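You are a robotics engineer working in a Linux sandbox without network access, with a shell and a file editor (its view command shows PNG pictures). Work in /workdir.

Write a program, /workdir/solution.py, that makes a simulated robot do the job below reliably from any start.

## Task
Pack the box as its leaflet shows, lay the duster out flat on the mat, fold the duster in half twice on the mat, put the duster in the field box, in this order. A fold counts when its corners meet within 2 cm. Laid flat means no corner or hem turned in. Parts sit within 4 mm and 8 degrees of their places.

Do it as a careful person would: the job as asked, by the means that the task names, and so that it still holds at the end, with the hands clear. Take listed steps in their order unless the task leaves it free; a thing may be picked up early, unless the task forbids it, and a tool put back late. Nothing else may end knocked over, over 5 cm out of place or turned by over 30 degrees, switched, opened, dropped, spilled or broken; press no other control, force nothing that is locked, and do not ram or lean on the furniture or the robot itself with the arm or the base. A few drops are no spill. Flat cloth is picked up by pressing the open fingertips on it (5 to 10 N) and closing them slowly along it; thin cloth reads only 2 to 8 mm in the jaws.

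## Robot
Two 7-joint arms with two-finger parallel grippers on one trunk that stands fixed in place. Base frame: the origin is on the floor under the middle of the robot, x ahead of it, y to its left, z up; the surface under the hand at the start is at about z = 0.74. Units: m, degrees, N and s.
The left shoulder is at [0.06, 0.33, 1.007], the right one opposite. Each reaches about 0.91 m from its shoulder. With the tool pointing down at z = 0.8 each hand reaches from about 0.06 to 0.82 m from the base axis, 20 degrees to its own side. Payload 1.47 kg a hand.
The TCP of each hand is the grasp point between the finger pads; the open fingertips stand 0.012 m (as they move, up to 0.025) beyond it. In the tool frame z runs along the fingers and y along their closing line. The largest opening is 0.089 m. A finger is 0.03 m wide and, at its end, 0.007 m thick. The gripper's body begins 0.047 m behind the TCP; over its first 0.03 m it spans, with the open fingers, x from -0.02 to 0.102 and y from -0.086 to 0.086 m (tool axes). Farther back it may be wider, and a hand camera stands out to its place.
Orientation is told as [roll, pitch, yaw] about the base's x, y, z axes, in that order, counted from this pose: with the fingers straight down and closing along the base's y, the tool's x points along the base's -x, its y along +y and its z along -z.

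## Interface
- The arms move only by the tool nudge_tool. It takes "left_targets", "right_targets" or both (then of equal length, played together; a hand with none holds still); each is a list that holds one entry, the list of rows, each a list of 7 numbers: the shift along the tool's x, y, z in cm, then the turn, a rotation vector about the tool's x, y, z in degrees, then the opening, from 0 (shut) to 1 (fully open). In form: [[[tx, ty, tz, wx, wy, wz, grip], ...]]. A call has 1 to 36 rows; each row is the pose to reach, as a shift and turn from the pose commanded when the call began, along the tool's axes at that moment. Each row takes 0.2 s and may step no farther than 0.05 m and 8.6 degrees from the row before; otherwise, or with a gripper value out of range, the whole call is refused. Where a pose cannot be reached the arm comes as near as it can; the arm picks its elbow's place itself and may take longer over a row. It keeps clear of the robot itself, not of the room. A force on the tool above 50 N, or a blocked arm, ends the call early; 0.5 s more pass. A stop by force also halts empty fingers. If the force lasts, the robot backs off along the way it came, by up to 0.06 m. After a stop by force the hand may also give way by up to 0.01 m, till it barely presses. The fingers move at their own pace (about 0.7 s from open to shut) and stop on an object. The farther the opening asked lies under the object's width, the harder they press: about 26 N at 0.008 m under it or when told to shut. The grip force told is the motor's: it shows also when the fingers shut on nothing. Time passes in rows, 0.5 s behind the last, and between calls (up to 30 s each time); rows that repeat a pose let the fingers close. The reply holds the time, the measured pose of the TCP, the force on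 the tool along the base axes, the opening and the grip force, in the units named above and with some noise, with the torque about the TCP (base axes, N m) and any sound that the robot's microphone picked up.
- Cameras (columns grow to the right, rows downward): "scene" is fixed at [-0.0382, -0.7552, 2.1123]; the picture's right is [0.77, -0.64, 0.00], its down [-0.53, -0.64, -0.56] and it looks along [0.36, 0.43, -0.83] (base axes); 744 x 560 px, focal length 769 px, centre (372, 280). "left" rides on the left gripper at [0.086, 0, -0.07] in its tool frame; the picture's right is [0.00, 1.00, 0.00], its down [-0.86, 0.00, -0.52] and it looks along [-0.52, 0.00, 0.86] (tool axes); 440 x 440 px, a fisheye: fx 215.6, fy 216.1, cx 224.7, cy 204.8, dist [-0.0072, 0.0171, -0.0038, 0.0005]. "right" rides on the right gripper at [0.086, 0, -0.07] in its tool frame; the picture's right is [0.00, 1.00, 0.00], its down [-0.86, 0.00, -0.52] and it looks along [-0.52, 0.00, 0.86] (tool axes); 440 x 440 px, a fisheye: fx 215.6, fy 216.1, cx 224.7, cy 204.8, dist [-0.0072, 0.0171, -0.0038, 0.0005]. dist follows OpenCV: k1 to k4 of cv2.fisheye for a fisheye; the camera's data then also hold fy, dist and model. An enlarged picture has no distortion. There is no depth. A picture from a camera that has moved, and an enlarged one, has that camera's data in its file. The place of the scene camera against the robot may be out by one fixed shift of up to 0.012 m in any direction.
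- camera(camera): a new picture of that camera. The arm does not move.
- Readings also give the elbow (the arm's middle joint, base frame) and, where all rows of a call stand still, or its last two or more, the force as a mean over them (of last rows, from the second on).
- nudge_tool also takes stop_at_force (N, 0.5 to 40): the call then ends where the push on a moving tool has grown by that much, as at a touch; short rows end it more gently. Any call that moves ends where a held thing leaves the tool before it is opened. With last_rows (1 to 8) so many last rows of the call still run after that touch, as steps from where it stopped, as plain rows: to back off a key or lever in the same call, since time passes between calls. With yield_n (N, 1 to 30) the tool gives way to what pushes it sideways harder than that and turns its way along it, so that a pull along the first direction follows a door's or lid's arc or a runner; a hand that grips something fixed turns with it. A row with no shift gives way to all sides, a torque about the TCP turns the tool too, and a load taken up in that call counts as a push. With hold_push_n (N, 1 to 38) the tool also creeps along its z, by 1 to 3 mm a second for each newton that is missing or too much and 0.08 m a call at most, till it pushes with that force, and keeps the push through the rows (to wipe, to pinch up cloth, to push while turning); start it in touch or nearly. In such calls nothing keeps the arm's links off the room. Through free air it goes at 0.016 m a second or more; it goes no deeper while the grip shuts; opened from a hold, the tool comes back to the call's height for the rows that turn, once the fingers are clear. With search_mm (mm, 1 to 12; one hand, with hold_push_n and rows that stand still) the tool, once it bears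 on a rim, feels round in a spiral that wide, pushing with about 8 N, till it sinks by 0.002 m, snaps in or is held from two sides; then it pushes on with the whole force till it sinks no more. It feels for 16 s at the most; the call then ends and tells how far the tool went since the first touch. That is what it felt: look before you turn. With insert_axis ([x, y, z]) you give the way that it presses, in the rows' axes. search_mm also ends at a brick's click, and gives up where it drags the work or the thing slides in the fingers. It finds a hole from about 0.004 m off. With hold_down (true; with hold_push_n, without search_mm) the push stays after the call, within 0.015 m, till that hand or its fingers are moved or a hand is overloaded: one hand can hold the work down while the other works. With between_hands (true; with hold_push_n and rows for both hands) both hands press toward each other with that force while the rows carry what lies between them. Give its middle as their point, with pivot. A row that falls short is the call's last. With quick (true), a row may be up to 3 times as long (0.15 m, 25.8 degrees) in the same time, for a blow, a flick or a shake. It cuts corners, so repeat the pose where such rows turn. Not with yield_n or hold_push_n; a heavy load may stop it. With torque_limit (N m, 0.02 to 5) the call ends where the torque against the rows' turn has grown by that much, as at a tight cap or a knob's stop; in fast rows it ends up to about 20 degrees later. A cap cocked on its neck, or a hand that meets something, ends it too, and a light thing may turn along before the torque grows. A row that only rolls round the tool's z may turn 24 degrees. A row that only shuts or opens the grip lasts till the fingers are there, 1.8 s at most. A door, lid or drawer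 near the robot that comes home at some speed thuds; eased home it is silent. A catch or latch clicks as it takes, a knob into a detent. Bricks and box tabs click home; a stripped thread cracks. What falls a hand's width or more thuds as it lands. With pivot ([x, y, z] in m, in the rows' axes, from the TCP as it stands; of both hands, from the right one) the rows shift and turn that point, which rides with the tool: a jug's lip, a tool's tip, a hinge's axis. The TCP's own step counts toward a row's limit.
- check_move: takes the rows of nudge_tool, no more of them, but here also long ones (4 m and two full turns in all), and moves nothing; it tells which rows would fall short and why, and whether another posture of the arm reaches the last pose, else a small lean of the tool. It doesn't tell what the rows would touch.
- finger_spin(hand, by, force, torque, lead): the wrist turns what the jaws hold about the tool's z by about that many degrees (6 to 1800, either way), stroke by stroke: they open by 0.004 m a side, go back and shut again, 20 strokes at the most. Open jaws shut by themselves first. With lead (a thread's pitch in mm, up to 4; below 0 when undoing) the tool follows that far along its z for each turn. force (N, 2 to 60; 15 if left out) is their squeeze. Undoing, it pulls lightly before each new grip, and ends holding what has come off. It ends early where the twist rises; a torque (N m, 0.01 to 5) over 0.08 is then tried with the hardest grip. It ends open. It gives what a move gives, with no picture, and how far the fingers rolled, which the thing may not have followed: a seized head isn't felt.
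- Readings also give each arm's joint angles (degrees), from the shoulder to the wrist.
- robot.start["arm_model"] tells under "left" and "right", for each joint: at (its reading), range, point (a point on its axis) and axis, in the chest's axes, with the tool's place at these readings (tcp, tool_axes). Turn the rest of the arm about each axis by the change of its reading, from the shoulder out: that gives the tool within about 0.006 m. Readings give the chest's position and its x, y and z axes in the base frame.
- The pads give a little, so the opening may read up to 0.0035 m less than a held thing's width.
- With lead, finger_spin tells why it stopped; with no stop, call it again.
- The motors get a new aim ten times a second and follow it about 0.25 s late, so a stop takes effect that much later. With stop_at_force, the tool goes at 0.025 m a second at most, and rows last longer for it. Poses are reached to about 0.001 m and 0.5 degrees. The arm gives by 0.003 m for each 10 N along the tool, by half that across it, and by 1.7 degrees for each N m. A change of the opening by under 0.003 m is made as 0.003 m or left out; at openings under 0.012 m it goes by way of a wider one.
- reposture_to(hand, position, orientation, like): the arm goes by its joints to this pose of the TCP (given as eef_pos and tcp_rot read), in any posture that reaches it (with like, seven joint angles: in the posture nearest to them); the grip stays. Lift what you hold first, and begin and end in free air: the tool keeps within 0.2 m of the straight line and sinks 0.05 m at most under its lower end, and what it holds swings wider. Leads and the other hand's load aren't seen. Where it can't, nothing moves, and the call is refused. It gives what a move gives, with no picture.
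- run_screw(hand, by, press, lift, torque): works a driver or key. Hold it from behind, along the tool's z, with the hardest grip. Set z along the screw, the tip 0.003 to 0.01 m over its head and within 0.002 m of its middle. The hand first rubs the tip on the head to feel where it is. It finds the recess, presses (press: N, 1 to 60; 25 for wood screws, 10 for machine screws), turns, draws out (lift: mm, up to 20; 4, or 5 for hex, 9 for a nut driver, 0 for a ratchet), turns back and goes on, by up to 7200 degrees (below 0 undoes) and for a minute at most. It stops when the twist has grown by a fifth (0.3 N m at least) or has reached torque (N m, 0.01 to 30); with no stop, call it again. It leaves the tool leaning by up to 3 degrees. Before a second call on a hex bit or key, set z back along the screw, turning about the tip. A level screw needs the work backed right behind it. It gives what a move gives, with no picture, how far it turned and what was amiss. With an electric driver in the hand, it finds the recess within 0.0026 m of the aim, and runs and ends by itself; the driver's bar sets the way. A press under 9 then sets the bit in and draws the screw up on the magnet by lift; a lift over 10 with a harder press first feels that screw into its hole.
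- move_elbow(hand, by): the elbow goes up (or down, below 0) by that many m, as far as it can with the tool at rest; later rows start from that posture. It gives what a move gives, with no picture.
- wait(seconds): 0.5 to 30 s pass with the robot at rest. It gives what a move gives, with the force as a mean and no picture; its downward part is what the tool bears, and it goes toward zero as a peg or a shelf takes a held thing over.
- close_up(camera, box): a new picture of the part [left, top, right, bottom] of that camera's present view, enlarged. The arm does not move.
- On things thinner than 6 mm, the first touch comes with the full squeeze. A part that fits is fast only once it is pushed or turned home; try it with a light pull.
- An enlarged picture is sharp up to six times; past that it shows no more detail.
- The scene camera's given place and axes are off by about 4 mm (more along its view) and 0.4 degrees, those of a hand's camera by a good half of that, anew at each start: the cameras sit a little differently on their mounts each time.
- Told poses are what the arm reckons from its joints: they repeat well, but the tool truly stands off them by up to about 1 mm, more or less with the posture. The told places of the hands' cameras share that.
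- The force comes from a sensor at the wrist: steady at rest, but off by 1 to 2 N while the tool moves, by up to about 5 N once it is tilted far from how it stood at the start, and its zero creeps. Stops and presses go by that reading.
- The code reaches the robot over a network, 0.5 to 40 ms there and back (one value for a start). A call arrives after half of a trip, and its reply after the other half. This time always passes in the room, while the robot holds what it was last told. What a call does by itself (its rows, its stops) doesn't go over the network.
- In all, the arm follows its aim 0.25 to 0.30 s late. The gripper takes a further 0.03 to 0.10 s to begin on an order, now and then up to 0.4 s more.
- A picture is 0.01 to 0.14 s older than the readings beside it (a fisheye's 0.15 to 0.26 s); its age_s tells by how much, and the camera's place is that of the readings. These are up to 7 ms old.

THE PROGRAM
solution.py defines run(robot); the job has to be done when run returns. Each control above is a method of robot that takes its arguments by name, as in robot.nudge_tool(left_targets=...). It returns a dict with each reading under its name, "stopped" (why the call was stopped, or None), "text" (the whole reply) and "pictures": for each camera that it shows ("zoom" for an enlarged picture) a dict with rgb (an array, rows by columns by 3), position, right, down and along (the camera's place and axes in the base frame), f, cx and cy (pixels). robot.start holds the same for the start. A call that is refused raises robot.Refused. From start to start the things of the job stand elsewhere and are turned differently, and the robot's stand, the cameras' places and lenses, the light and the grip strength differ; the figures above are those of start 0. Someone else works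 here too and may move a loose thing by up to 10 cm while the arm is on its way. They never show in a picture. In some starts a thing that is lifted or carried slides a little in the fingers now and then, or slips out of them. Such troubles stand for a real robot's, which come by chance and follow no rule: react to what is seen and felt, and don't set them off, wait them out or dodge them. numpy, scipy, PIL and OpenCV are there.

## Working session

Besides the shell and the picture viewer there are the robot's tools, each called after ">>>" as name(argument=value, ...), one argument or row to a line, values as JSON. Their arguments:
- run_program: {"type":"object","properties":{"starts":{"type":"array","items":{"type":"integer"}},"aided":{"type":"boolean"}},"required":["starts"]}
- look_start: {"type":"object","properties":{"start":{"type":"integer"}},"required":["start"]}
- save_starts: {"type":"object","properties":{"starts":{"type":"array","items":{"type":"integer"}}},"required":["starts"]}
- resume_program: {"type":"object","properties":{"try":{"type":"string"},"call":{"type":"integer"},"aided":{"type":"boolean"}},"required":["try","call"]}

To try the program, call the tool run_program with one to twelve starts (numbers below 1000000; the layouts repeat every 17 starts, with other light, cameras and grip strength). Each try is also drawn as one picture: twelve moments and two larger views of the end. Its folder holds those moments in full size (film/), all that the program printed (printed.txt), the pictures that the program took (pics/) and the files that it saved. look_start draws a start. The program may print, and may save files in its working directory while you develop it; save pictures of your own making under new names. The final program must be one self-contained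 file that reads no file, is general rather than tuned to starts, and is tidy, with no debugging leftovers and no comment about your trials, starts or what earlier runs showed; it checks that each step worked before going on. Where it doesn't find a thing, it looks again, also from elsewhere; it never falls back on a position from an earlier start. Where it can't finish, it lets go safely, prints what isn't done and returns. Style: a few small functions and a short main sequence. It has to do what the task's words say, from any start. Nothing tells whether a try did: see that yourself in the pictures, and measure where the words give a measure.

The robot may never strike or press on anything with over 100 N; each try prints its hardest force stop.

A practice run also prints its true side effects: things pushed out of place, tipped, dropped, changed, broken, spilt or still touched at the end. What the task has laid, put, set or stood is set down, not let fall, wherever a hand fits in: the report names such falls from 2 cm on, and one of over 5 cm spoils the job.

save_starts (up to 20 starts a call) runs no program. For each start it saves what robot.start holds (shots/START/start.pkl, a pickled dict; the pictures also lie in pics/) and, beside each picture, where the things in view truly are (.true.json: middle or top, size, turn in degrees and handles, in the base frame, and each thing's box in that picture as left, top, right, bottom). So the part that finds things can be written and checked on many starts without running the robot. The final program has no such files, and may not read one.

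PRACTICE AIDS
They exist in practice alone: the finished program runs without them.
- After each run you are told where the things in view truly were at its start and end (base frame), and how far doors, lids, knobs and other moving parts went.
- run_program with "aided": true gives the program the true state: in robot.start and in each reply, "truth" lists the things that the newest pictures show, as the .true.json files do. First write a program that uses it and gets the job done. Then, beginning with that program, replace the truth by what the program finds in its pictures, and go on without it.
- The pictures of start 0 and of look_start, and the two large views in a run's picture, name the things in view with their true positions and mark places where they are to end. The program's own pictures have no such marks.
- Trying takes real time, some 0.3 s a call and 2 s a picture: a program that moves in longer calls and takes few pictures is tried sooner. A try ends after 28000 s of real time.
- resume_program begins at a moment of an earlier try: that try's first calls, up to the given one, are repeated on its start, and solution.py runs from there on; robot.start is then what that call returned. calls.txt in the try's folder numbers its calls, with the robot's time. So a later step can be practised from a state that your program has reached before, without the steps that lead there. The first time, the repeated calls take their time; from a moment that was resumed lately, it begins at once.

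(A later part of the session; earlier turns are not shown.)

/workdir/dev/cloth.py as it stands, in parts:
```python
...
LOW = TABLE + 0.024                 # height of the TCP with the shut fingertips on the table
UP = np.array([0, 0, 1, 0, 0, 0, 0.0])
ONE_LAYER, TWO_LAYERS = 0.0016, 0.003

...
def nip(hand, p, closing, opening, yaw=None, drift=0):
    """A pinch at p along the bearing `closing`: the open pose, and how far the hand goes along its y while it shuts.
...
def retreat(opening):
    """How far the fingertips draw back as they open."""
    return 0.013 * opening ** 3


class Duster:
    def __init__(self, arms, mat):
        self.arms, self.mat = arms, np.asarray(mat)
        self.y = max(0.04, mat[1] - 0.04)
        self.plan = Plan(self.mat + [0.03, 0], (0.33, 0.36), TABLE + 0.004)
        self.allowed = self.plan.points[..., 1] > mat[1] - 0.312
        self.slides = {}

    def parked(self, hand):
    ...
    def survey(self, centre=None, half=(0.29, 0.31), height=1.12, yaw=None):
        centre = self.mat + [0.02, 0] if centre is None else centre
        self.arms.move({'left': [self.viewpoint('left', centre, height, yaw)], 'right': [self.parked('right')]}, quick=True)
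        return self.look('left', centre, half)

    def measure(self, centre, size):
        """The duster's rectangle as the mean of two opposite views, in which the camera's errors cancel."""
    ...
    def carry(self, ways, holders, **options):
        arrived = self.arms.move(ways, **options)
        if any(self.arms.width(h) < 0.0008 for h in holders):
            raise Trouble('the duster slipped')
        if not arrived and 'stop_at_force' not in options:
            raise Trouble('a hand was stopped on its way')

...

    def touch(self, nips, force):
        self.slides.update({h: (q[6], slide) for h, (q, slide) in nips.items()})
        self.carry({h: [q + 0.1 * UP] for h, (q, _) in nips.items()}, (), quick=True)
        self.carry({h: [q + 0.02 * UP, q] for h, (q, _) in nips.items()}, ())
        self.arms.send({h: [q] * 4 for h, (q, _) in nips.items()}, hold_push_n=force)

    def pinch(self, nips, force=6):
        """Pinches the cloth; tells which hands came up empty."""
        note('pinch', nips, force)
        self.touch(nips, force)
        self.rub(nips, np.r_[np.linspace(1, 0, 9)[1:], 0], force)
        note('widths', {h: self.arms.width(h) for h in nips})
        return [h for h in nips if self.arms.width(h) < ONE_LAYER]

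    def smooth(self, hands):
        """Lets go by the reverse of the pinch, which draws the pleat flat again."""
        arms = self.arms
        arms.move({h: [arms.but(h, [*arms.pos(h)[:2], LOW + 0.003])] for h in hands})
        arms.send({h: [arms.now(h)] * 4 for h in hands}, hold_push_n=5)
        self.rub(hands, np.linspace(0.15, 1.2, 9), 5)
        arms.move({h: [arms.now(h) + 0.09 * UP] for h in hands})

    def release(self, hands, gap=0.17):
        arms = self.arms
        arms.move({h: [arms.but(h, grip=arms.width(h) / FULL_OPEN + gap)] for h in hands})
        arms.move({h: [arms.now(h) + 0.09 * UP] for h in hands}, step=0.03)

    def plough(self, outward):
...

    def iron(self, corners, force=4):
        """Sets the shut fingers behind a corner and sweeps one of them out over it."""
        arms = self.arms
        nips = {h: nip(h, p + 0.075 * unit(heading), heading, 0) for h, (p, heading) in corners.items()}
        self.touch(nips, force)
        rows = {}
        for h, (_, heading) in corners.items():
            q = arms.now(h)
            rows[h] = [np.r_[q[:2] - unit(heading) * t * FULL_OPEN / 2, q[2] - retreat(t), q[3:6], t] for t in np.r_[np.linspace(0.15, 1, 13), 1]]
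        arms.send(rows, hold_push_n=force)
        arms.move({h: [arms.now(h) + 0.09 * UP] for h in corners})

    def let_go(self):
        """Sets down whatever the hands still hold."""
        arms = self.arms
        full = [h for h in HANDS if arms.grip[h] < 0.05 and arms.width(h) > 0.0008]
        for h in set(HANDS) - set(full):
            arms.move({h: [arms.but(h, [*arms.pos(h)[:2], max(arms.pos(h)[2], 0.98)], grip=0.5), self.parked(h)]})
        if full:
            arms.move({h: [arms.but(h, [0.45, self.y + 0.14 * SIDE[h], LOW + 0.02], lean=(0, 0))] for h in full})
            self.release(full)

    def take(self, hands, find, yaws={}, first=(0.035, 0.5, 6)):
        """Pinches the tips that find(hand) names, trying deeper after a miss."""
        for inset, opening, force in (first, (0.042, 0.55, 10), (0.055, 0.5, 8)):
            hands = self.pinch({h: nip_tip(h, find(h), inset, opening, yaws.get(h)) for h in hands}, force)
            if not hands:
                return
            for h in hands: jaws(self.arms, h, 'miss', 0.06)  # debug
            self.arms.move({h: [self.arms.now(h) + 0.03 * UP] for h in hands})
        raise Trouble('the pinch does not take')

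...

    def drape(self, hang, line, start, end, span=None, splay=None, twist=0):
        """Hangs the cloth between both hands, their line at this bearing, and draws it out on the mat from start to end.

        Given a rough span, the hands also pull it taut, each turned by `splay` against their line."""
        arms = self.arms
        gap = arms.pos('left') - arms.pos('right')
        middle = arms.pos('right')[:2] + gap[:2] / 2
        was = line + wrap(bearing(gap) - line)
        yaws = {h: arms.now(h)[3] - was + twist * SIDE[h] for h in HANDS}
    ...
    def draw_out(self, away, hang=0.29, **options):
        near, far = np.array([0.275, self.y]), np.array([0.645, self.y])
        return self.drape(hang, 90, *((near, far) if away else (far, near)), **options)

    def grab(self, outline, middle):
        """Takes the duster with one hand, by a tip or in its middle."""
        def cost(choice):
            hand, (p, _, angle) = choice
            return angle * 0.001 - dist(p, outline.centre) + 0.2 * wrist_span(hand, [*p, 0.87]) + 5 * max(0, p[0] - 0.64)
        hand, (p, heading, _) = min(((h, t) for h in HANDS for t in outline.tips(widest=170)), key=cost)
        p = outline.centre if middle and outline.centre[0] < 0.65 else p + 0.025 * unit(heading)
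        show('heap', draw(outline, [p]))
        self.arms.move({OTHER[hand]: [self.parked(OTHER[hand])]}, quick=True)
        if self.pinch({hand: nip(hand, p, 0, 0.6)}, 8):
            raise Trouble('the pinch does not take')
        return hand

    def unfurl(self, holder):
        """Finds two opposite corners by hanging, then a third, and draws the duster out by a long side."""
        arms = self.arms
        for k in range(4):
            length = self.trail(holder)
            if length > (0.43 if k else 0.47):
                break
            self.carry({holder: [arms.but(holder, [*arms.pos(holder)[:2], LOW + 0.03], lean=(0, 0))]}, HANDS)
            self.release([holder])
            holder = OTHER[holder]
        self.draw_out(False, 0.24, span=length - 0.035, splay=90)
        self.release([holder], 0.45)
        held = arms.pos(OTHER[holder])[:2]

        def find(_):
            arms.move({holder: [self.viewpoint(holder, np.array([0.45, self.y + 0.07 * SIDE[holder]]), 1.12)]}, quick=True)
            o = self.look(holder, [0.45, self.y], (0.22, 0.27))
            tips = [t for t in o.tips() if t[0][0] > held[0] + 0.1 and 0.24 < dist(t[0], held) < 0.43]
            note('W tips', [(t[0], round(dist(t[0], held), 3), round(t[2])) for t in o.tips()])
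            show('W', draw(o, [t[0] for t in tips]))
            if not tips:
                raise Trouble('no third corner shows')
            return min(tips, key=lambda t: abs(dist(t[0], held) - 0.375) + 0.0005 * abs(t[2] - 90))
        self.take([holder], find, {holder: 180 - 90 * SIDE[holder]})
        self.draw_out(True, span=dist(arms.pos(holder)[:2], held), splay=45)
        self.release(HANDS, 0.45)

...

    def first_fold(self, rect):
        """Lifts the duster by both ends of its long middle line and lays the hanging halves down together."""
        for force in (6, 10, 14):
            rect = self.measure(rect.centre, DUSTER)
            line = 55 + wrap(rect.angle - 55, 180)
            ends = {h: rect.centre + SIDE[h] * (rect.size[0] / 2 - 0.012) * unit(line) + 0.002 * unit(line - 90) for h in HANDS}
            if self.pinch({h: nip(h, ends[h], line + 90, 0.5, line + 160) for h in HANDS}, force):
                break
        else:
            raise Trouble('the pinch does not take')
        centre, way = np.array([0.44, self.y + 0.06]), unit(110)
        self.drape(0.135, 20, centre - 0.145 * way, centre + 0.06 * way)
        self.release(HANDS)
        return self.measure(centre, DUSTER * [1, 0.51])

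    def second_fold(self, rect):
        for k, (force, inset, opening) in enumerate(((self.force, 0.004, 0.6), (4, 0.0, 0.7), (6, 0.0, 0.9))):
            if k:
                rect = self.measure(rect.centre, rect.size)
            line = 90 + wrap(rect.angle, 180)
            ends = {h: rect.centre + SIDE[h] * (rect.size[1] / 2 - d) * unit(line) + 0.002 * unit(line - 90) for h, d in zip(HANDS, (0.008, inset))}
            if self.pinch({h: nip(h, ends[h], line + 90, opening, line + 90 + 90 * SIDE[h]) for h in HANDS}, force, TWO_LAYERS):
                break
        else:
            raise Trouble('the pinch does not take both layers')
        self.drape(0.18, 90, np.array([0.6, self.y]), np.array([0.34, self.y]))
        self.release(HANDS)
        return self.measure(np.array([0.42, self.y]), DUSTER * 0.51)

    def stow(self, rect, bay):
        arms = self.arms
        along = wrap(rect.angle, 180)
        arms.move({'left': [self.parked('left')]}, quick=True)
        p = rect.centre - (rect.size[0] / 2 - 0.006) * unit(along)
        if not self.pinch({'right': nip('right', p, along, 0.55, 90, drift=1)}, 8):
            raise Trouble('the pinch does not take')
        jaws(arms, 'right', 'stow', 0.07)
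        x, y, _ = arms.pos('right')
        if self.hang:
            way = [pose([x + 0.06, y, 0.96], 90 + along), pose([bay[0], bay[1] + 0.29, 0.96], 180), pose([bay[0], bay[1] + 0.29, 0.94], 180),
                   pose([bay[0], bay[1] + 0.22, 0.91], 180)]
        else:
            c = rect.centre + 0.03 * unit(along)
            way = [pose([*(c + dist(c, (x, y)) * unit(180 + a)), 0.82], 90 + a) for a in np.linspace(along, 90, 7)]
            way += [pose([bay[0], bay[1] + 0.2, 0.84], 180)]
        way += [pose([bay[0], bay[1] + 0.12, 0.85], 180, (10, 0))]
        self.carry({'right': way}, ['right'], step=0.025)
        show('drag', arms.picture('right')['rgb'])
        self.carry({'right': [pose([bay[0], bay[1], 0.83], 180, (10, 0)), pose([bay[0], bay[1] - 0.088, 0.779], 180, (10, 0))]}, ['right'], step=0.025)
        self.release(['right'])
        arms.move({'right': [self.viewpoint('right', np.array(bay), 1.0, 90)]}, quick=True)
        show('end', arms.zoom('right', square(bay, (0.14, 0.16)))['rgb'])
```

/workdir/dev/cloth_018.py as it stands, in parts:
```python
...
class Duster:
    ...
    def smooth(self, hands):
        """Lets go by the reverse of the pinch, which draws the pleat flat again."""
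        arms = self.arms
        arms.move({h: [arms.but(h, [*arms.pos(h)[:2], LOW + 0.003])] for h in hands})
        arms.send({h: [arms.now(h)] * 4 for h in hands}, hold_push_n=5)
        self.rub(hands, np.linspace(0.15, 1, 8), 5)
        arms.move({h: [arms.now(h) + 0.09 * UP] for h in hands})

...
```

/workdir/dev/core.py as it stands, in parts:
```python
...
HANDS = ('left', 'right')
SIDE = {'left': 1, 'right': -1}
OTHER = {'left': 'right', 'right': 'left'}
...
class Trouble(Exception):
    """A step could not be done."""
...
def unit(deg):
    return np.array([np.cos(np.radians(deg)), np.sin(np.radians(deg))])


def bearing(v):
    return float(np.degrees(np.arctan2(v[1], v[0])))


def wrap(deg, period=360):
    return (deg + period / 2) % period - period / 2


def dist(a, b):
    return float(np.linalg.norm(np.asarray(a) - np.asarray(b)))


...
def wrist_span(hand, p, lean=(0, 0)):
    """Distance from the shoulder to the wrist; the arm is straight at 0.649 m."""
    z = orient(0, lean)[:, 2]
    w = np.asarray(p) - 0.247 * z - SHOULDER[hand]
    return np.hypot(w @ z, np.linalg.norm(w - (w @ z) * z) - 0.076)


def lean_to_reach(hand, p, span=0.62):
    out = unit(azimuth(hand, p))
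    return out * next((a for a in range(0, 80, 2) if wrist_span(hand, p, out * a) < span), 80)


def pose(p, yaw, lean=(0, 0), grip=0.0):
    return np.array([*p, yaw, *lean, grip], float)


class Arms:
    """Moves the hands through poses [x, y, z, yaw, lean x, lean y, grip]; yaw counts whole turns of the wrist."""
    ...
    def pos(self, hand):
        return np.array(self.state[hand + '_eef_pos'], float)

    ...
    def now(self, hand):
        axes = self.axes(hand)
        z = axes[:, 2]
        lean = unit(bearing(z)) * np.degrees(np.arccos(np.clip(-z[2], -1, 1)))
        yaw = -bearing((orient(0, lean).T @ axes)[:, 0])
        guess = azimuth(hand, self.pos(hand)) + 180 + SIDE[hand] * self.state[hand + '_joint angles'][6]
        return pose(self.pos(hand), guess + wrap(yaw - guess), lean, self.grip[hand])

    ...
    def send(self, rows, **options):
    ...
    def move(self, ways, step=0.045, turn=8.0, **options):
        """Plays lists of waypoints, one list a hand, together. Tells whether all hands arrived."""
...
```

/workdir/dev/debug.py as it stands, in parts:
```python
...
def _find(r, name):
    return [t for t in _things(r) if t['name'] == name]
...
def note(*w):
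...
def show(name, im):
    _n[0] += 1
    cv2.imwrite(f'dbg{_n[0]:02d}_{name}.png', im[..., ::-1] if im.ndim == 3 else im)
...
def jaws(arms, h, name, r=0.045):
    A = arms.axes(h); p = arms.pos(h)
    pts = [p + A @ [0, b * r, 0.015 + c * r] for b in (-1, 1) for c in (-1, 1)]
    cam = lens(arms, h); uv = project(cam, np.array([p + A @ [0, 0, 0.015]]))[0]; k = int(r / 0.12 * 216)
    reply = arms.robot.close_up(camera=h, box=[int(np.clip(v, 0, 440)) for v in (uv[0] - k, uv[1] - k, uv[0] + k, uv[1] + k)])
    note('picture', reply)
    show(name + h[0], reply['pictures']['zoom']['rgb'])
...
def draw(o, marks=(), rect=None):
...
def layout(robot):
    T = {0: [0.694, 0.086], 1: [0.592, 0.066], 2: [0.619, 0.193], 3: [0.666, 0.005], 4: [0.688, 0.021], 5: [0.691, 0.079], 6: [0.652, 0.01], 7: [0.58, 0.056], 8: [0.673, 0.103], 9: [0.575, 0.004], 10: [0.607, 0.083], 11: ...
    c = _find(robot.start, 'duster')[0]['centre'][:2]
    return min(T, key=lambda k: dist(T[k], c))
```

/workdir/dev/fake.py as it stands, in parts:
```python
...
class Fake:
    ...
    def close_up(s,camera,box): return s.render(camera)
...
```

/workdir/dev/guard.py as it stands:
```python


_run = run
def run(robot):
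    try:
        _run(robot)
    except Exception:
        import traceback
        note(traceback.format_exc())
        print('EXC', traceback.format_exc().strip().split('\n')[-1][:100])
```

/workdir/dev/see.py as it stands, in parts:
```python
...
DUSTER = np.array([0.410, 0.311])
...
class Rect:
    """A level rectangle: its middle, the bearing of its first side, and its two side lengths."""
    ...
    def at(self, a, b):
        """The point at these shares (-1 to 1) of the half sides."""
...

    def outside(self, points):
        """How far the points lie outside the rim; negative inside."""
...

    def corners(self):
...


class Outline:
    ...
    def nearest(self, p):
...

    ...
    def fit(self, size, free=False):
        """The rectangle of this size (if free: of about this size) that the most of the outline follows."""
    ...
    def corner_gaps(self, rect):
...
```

View /workdir/tmp/m.png

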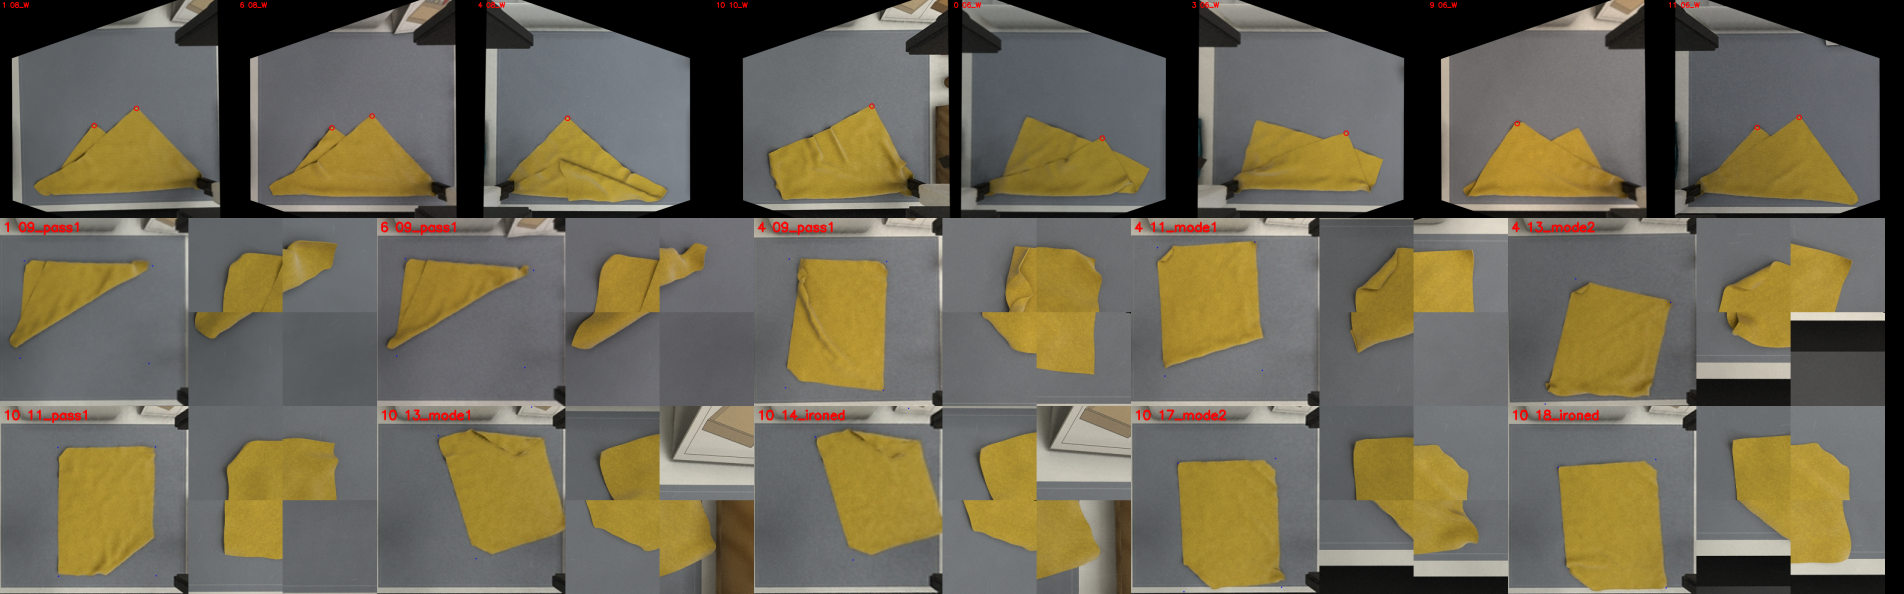

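```bash
cd /workdir; cp dev/cloth.py dev/cloth_019.py; python3 - <<'E'
s=open('dev/cloth.py').read()
s=s.replace("self.y = max(0.04, mat[1] - 0.04)","self.y = max(0.03, mat[1] - 0.025)")
s=s.replace('''    def touch(self, nips, force):
''','''    def in_reach(self, hand, p):
        """Whether the hand can work at p without meeting what stands round the mat."""
        return (0.22 < p[0] < 0.70 and -0.245 < p[1] - self.mat[1] < 0.29 and wrist_span(hand, [*p[:2], 0.87]) < 0.645)

    def touch(self, nips, force):
        if not all(self.in_reach(h, q) for h, (q, _) in nips.items()):
            raise Trouble('the place is out of reach')
''')
a=s.index("    def iron(self"); b=s.index("    def let_go")
s=s[:a]+'''    def iron(self, outline, rect):
        """Sets the shut fingers behind each corner and sweeps one of them out over it."""
        arms, square_on = self.arms, wrap(rect.angle, 90)
        for inward in ((135, 45) if rect.centre[0] > 0.46 else (45, 135)):
            nips, sweeps = {}, {}
            for h in HANDS:
                u = unit(square_on - SIDE[h] * inward)
                corner = min(rect.corners(), key=lambda c: c @ u)
                depth = np.clip(2 * dist(corner, outline.nearest(corner)) + 0.03, 0.075, 0.14)
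                if self.in_reach(h, corner + 0.03 * u):
                    nips[h], sweeps[h] = nip(h, corner + depth * u, bearing(u), 0), u * (0.03 - depth)
            if nips:
                self.touch(nips, 4)
                arms.send({h: [arms.now(h) + [*(sweeps[h] * t), -retreat(t), 0, 0, 0, t] for t in np.r_[np.linspace(0.15, 1, 13), 1]]
                           for h in nips}, hold_push_n=4)
                arms.move({h: [arms.now(h) + 0.09 * UP] for h in nips})

'''+s[b:]
a=s.index("    def drape(self"); b=s.index("    def grab(self")
s=s[:a]+'''    def pair(self, legs, width, yaws):
        """Ways for both hands, `width` apart, through legs of (middle, height, bearing of their line)."""
        ways = {h: [] for h in HANDS}
        for middle, height, line in legs:
            for h in HANDS:
                p = [*(middle + SIDE[h] * width / 2 * unit(line)), LOW + height]
                ways[h].append(pose(p, yaws[h], lean_to_reach(h, p, 0.635)))
        return ways

    def hoist(self, middle, height, line, yaws):
        """Lifts the cloth as it lies between the hands, and carries it to hang at this place; returns their distance."""
        arms = self.arms
        left, right = (arms.now(h) for h in HANDS)
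        width, was = dist(left[:2], right[:2]) + 0.003, line + wrap(bearing(left - right) - line)
        first = np.minimum((left + right)[:2] / 2, [0.6, 1])
        ways = {h: [] for h in HANDS}
        for t in np.linspace(0, 1, 2 + int(abs(line - was) / 12)):
            turned = {h: q[3] + (yaws[h] - q[3]) * t for h, q in zip(HANDS, (left, right))}
            for h, way in self.pair([(first + (middle - first) * t, height, was + (line - was) * t)], width, turned).items():
                ways[h] += way
        self.carry(ways, HANDS, step=0.035)
        return width

    def stretch(self, height, span, yaws):
        """Hangs the cloth over the far side of the mat and pulls it taut from about this span; returns the true span."""
        place = [(self.far, height, 90)]
        self.carry(self.pair(place, span - 0.03, yaws), HANDS, step=0.04)
        self.carry(self.pair(place, span + 0.07, yaws), HANDS, step=0.003, stop_at_force=2.0)
        note('stretched', span, dist(self.arms.pos('left'), self.arms.pos('right')), {h: self.arms.width(h) for h in HANDS})
        return dist(self.arms.pos('left')[:2], self.arms.pos('right')[:2]) - 0.006

    def lay(self, start, end, hang, width, yaws, line=90):
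        """Lowers the hanging cloth while drawing it out on the mat."""
        way = unit(bearing(end - start))
        self.carry(self.pair([(start, hang + 0.005, line), (start + 0.06 * way, hang - 0.025, line),
                              (end - 0.035 * way, 0.02, line), (end, 0.005, line)], width, yaws), HANDS, step=0.025)

'''+s[b:]
s=s.replace("        self.slides = {}\n","        self.near, self.far = np.array([0.29, self.y]), np.array([0.64, self.y])\n        self.slides = {}\n")
s=s.replace("        self.draw_out(False, 0.24, span=length - 0.035, splay=90)\n","""        yaws = dict.fromkeys(HANDS, 180)
        self.lay(self.far, self.near, 0.24, self.stretch(0.27, length - 0.05, yaws), yaws)
""")
a=s.index("        self.draw_out(True, span"); b=s.index("    def first_fold")
s=s[:a]+'''        span = dist(arms.pos(holder)[:2], held)
        hang = 0.29 if span > 0.3 else 0.39
        yaws = {holder: 180 - 135 * SIDE[holder], OTHER[holder]: 180 - 45 * SIDE[holder]}
        width = self.stretch(hang + 0.025, span, yaws)
        # Turning the other face down once lets a half that rides on top fall open.
        self.carry(self.pair([(self.near, 0.07, 90), (self.near, hang + 0.04, 90), (self.far, hang + 0.025, 90)], width, yaws), HANDS, step=0.04)
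        self.lay(self.far, self.near, hang, width, yaws)
        self.plough({h: 135 * SIDE[h] for h in HANDS})

    def turn_over(self, outline, rect):
        """Draws the duster out again, other face up, by its neater long side: what was tucked under then lies on top."""
        def untidiness(side):
            ends = [rect.at(a, side) for a in (-1, 1)]
            return sum(dist(c, outline.nearest(c)) for c in ends) + 0.2 * max(0, ends[0][0] - 0.7, ends[1][0] - 0.7)
        facing = rect.angle + 90 * min((1, -1), key=untidiness)
        away = abs(wrap(facing)) > 70
        skew = wrap(facing - 180 * away)
        tips, yaws, turns = {}, {}, {}
        for h in HANDS:
            heading = skew - SIDE[h] * (45 if away else 135)
            depth = outline.rim @ unit(heading)
            tips[h] = (outline.rim[depth < depth.min() + 0.003].mean(0), heading)
            turns[h] = SIDE[h] * (90 if away else -90) - skew
            yaws[h] = 180 - 30 * SIDE[h] - turns[h] / 2
        show('corners', draw(outline, [t[0] for t in tips.values()], rect))
        if not 0.3 < dist(tips['left'][0], tips['right'][0]) < 0.43:
            raise Trouble('no long side shows')
        self.take(HANDS, tips.get, yaws)
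        yaws = {h: self.arms.now(h)[3] + turns[h] for h in HANDS}
        start, end = (self.near, self.far) if away else (self.far, self.near)
        self.lay(start, end, 0.29, self.hoist(start, 0.32, 90, yaws), yaws)
        self.plough({h: SIDE[h] * (45 if away else 135) for h in HANDS})

    def lay_flat(self):
        last = None
        for attempt in range(self.attempts):
            try:
                outline = self.survey()
                rect, share = outline.fit(DUSTER), outline.area / DUSTER.prod()
                if share > 0.96:
                    rect = outline.fit(DUSTER, free=True)
                gaps, off = outline.corner_gaps(rect), abs(rect.outside(outline.rim))
                report(self, outline, rect, str(last))  # debug
                if last == 'ironed' and share > 0.975 and gaps.max() < 0.011 and off.max() < 0.01:
                    return rect
                was, last = last, 'failed'
                if share > 0.87 and was != 'ironed':
                    self.iron(outline, rect)
                    last = 'ironed'
                elif share > 0.6 and was != 'failed':
                    self.turn_over(outline, rect)
                    last = 'turned'
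                else:
                    self.unfurl(self.grab(outline, attempt % 2))
                    last = 'unfurled'
            except Trouble as trouble:
                note('TROUBLE', trouble)
                self.let_go()
            if self.arms.state['time_s'] > 230: break  # debug
        raise Trouble('the duster does not lie flat')

'''+s[b:]
a=s.index("    def first_fold"); b=s.index("    def stow")
s=s[:a]+'''    def first_fold(self, rect):
        """Lifts the duster by both ends of its long middle line and lays the hanging halves down together."""
        for force in (6, 10, 14):
            rect = self.measure(rect.centre, DUSTER)
            line = 55 + wrap(rect.angle - 55, 180)
            ends = {h: rect.centre + SIDE[h] * (rect.size[0] / 2 - 0.014) * unit(line) + 0.003 * unit(line - 90) for h in HANDS}
            if not self.pinch({h: nip(h, ends[h], line + 90, 0.5, line + 160) for h in HANDS}, force):
                break
            self.smooth(HANDS)
        else:
            raise Trouble('the pinch does not take')
        centre, way, yaws = np.array([0.44, self.y + 0.05]), unit(110), dict.fromkeys(HANDS, 200)
        start = centre - 0.145 * way
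        self.lay(start, centre + 0.06 * way, 0.135, self.hoist(start, 0.16, 20, yaws), yaws, 20)
        self.release(HANDS)
        return self.measure(centre, DUSTER * [1, 0.51])

    def second_fold(self, rect):
        arms = self.arms
        for k, (force, inset, opening) in enumerate(((self.force, 0.006, 0.6), (4, 0.002, 0.7), (6, 0.002, 0.9))):
            if k:
                rect = self.measure(rect.centre, rect.size)
            line = 90 + wrap(rect.angle, 180)
            ends = {h: rect.centre + SIDE[h] * (rect.size[1] / 2 - d) * unit(line) + 0.002 * unit(line - 90) for h, d in zip(HANDS, (0.010, inset))}
            empty = self.pinch({h: nip(h, ends[h], line + 90, opening, line + 90 + 90 * SIDE[h]) for h in HANDS}, force, 12)
            arms.move({h: [arms.now(h) + 0.025 * UP] for h in HANDS})
            note('widths', {h: self.arms.width(h) for h in HANDS})
            jaws(arms, 'right', 'two', 0.06)  # debug
            if not empty and arms.width('right') > TWO_LAYERS:
                break
            self.smooth(HANDS)
        else:
            raise Trouble('the pinch does not take both layers')
        start, yaws = np.array([0.6, self.y]), {h: 180 + 90 * SIDE[h] for h in HANDS}
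        self.lay(start, np.array([0.34, self.y]), 0.18, self.hoist(start, 0.205, 90, yaws), yaws)
        self.release(HANDS)
        return self.measure(np.array([0.42, self.y]), DUSTER * 0.51)

'''+s[b:]
s=s.replace("def pinch(self, nips, force=6):","def pinch(self, nips, force=6, steps=8):").replace("np.linspace(1, 0, 9)[1:], 0], force)","np.linspace(1, 0, steps + 1)[1:], 0], force)")
s=s.replace("if not self.pinch({'right': nip('right', p, along, 0.55, 90, drift=1)}, 8):","if self.pinch({'right': nip('right', p, along, 0.55, 90, drift=1)}, 8):")
s=s.replace("np.linspace(0.15, 1.2, 9), 5)","np.linspace(0.15, 1, 8), 5)")
s=s.replace("def take(self, hands, find, yaws={}, first=(0.035, 0.5, 6)):","def take(self, hands, find, yaws):").replace("in (first, (0.042","in ((0.037, 0.5, 6), (0.042")
s=s.replace("ONE_LAYER, TWO_LAYERS = 0.0016, 0.003","ONE_LAYER, TWO_LAYERS = 0.0014, 0.003")
open('dev/cloth.py','w').write(s)
E
cat >> dev/debug.py <<'E'
def truth_of(arms):
    return _find(arms.robot.close_up(camera='left', box=[0, 0, 440, 440]), 'duster') or _find(arms.robot.close_up(camera='right', box=[0, 0, 440, 440]), 'duster')
def report(d, o, rect, name):
    C = sorted(rect.corners(), key=lambda c: (c[0] < rect.centre[0], c[1] < rect.centre[1]))
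    show(name, draw(o, rect=rect)[40:640, 60:660])
    T = truth_of(d.arms)
    note('REPORT', name, round(d.arms.state['time_s']), 's share', round(o.area / DUSTER.prod(), 3), 'off', round(1000 * abs(rect.outside(o.rim)).max()), 'gaps', [round(1000 * dist(c, o.nearest(c))) for c in C],
         *(('true', [round(1000 * min(dist(c, t[:2]) for t in T[0]['own_corners'])) - 6 for c in C], T[0]['lies_open'], T[0]['top_z']) if T else ()))
def meet(arms, name, rect=None):
    T = truth_of(arms)
    if T:
        C = np.array(T[0]['own_corners']); D = np.linalg.norm(C[:, None] - C, axis=2) * 1000
        note('STAGE', name, round(arms.state['time_s']), 's', *(() if rect is None else (rect.size.round(3),)), 'd', sorted(int(v) for v in D[np.triu_indices(4, 1)] if v < 200), 'top', T[0]['top_z'], 'open', T[0]['lies_open'])
        note('corners', name, C.tolist())
E
cat > dev/main_cloth.py <<'E'


def run(robot):
    arms = Arms(robot)
    mat = np.array(_find(robot.start, 'mat')[0]['top'][:2])
    d = Duster(arms, mat)
    d.force, d.hang, d.attempts = (3.5, 5, 7)[layout(robot) % 3], layout(robot) % 2, 9
    note('VARIANT', d.force, d.hang)
    rect = d.lay_flat()
    rect = d.first_fold(rect)
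    meet(arms, 'fold1', rect)
    rect = d.second_fold(rect)
    meet(arms, 'fold2', rect)
    d.stow(rect, [0.343, mat[1] - 0.445])
    meet(arms, 'stowed')
E
cat > tmp/main_t.py <<'E'
def run(robot):
    arms = Arms(robot)
    d = Duster(arms, np.array([0.482,0.024])); d.force=5; d.hang=1; d.attempts=2
    d.in_reach=lambda h,p: True
    o=d.survey()
    d.hang_length=lambda h: 0.45
    try: d.unfurl(d.grab(o,0))
    except Trouble as t: print(t); d.let_go()
    r=o.fit(DUSTER); d.iron(o,r); 
    print('turn')
    for rot in (0,30,-30,90):
      for side in (1,-1):
        import copy
        p=copy.copy(o); R=np.array([unit(rot),unit(rot+90)]); p.rim=(o.rim-r.centre)@R+r.centre; q=Rect(*(r.centre+0.01*side*unit(r.angle+rot+90)),r.angle+rot,r.size[0],0.29)
        print(rot,side); d.survey(); d.turn_over(p,q)
    print('fold'); d.first_fold(r)
    arms.width=lambda h:0.004
    d.second_fold(Rect(0.44,0.08,20,0.41,0.158)); d.stow(Rect(0.42,0.03,0,0.21,0.16),[0.343,-0.421]); meet(arms,'x',r)
    try: d.lay_flat()
    except Trouble: pass
E
cat dev/core.py dev/debug.py dev/see.py dev/cloth.py tmp/main_t.py dev/guard.py > solution.py; python3 dev/fake.py 15 | awk '{k=$1 $2; if(k!=p)print; p=k}' | head -50; grep -A12 Traceback tmp/fake/log.txt
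```

```text
REACH right [0.57  0.156 0.931] 0.651
turn
0 1
0 -1
30 1
30 -1
-30 1
-30 -1
90 1
90 -1
fold
sim 399.20000000000033 calls 188
```

```bash
cd /workdir && ls dev && cat dev/core.py
```

```text
base.py
cloth.py
cloth1.py
cloth_018.py
cloth_019.py
cloth_lib.py
core.py
debug.py
e1.py
e2.py
e3.py
e4.py
fake.py
guard.py
lg.sh
main_cloth.py
mont.py
see.py
sheet.py
sum.sh
tools.py
import numpy as np
import cv2
from scipy import ndimage, optimize
from scipy.spatial.transform import Rotation as Rot

TABLE = 0.74
HANDS = ('left', 'right')
SIDE = {'left': 1, 'right': -1}
OTHER = {'left': 'right', 'right': 'left'}
SHOULDER = {'left': np.array([0.06, 0.33, 1.007]), 'right': np.array([0.06, -0.33, 1.007])}
FULL_OPEN = 0.0887
TOOL_DOWN = np.diag([-1.0, 1.0, -1.0])


class Trouble(Exception):
    """A step could not be done."""


def note(*words):
    pass


def unit(deg):
    return np.array([np.cos(np.radians(deg)), np.sin(np.radians(deg))])


def bearing(v):
    return float(np.degrees(np.arctan2(v[1], v[0])))


def wrap(deg, period=360):
    return (deg + period / 2) % period - period / 2


def dist(a, b):
    return float(np.linalg.norm(np.asarray(a) - np.asarray(b)))


def orient(yaw, lean=(0, 0)):
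    """Tool axes for a yaw and a lean (degrees, the level direction in which the fingers point)."""
    tilt = Rot.from_rotvec([lean[1], -lean[0], 0], degrees=True)
    return (tilt * Rot.from_euler('z', yaw, degrees=True)).as_matrix() @ TOOL_DOWN


def azimuth(hand, p):
    return bearing(np.asarray(p[:2]) - SHOULDER[hand][:2])


def wrist_span(hand, p, lean=(0, 0)):
    """Distance from the shoulder to the wrist; the arm is straight at 0.649 m."""
    z = orient(0, lean)[:, 2]
    w = np.asarray(p) - 0.247 * z - SHOULDER[hand]
    return np.hypot(w @ z, np.linalg.norm(w - (w @ z) * z) - 0.076)


def lean_to_reach(hand, p, span=0.62):
    out = unit(azimuth(hand, p))
    return out * next((a for a in range(0, 80, 2) if wrist_span(hand, p, out * a) < span), 80)


def pose(p, yaw, lean=(0, 0), grip=0.0):
    return np.array([*p, yaw, *lean, grip], float)


class Arms:
    """Moves the hands through poses [x, y, z, yaw, lean x, lean y, grip]; yaw counts whole turns of the wrist."""

    def __init__(self, robot):
        self.robot = robot
        self.state = robot.start
        self.grip = {h: min(1.0, self.width(h) / FULL_OPEN) for h in HANDS}

    def pos(self, hand):
        return np.array(self.state[hand + '_eef_pos'], float)

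    def axes(self, hand):
        return Rot.from_euler('xyz', self.state[hand + '_tcp_rot'], degrees=True).as_matrix() @ TOOL_DOWN

    def force(self, hand):
        return np.array(self.state[hand + '_force'], float)

    def width(self, hand):
        return self.state[hand + '_gripper_width']

    def now(self, hand):
        axes = self.axes(hand)
        z = axes[:, 2]
        lean = unit(bearing(z)) * np.degrees(np.arccos(np.clip(-z[2], -1, 1)))
        yaw = -bearing((orient(0, lean).T @ axes)[:, 0])
        guess = azimuth(hand, self.pos(hand)) + 180 + SIDE[hand] * self.state[hand + '_joint angles'][6]
        return pose(self.pos(hand), guess + wrap(yaw - guess), lean, self.grip[hand])

    def but(self, hand, p=None, yaw=None, lean=None, grip=None):
        """The present pose with some of its parts changed."""
        q = self.now(hand)
        for part, value in ((slice(0, 3), p), (3, yaw), (slice(4, 6), lean), (6, grip)):
            if value is not None:
                q[part] = value
        return q

    def send(self, rows, **options):
        for hand, poses in rows.items():
            p, axes = self.pos(hand), self.axes(hand)
            options[hand + '_targets'] = [[
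                np.r_[axes.T @ (q[:3] - p) * 100,
                      Rot.from_matrix(axes.T @ orient(q[3], q[4:6])).as_rotvec(degrees=True),
                      np.clip(q[6], 0, 1)].tolist() for q in poses]]
            self.grip[hand] = poses[-1][6]
        self.state = self.robot.nudge_tool(**options)
        note('sent', self.state, len(poses))

    def move(self, ways, step=0.045, turn=8.0, **options):
        """Plays lists of waypoints, one list a hand, together. Tells whether all hands arrived."""
        if options.get('quick'):
            step, turn = 2 * step, 2.5 * turn
        rows = {h: [self.now(h)] for h in ways}
        for k in range(max(len(w) for w in ways.values())):
            legs = {h: (rows[h][-1], w[min(k, len(w) - 1)]) for h, w in ways.items()}
            n = max(max(dist(a[:3], b[:3]) / step, np.linalg.norm(a[3:6] - b[3:6]) / turn * 1.05, 1) for a, b in legs.values())
            n = int(np.ceil(n))
            for h, (a, b) in legs.items():
                rows[h] += [a + (b - a) * i / n for i in range(1, n + 1)]
        rows = {h: r[1:] for h, r in rows.items()}
        while True:
            n = min(next((i for i, q in enumerate(r[:36]) if np.linalg.norm(q[3:6] - self.now(h)[3:6]) > 165), 36)
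                    for h, r in rows.items())
            part = {h: r[:n] for h, r in rows.items()}
            rows = {h: r[n:] for h, r in rows.items()}
            self.send(part, **options)
            if self.state['stopped'] or any(dist(self.pos(h), r[-1][:3]) > 0.012 for h, r in part.items()):
                note('short', {h: (self.now(h), r[-1]) for h, r in part.items()})
                return False
            if not any(rows.values()):
                return True

    def picture(self, camera):
        reply = self.robot.camera(camera=camera)
        note('picture', reply)
        return reply['pictures'][camera]

    def zoom(self, camera, points):
        """An enlarged picture that just holds these points."""
        cam = lens(self, camera)
        uv = project(cam, np.asarray(points, float))
        size = np.array(cam['rgb'].shape[1::-1])
        lo, hi = np.clip(uv.min(0), 0, size - 20), np.clip(uv.max(0), 20, size)
        reply = self.robot.close_up(camera=camera, box=[int(v) for v in (*lo, *np.maximum(hi, lo + 19))])
        note('picture', reply)
        return reply['pictures']['zoom']


def lens(arms, camera):
    """The camera's data at the present pose, good enough to aim an enlargement."""
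    cam = dict(arms.robot.start['pictures'][camera])
    if camera != 'scene':
        axes = arms.axes(camera)
        cam.update(position=arms.pos(camera) + axes @ [0.086, 0, -0.07], right=axes[:, 1],
                   down=axes @ [-0.855, 0, -0.518], along=axes @ [-0.518, 0, 0.855])
    return cam


def project(pic, points):
    d = np.asarray(points, float) - pic['position']
    x, y, z = d @ pic['right'], d @ pic['down'], d @ pic['along']
    if pic.get('model') == 'fisheye':
        r = np.hypot(x, y) + 1e-12
        t = np.arctan2(r, z)
        scale = t * np.polyval([*pic['dist'][::-1], 1], t * t) / r
    else:
        scale = 1 / np.maximum(z, 1e-3)
    return np.stack([pic['cx'] + pic['f'] * scale * x, pic['cy'] + pic.get('fy', pic['f']) * scale * y], -1)


def sample(pic, points, image=None):
    """The picture's colours at a grid of points in space; black outside the picture."""
    uv = (project(pic, points) - 0.5).astype(np.float32)
    return cv2.remap(pic['rgb'] if image is None else image, uv[..., 0], uv[..., 1], cv2.INTER_LINEAR)


class Plan:
    """A level grid; rows run along x and columns along y."""

    def __init__(self, centre, half, z=TABLE, res=0.001):
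        self.res, self.origin = res, np.asarray(centre[:2]) - half
        n = np.round(2 * np.broadcast_to(half, 2) / res).astype(int)
        x, y = np.meshgrid(*(self.origin[i] + res * np.arange(n[i]) for i in (0, 1)), indexing='ij')
        self.points = np.dstack([x, y, np.full_like(x, z)])

    def xy(self, pixels):
        """Base coordinates of (column, row) pixels."""
        return self.origin + self.res * np.asarray(pixels, float)[..., ::-1]
```

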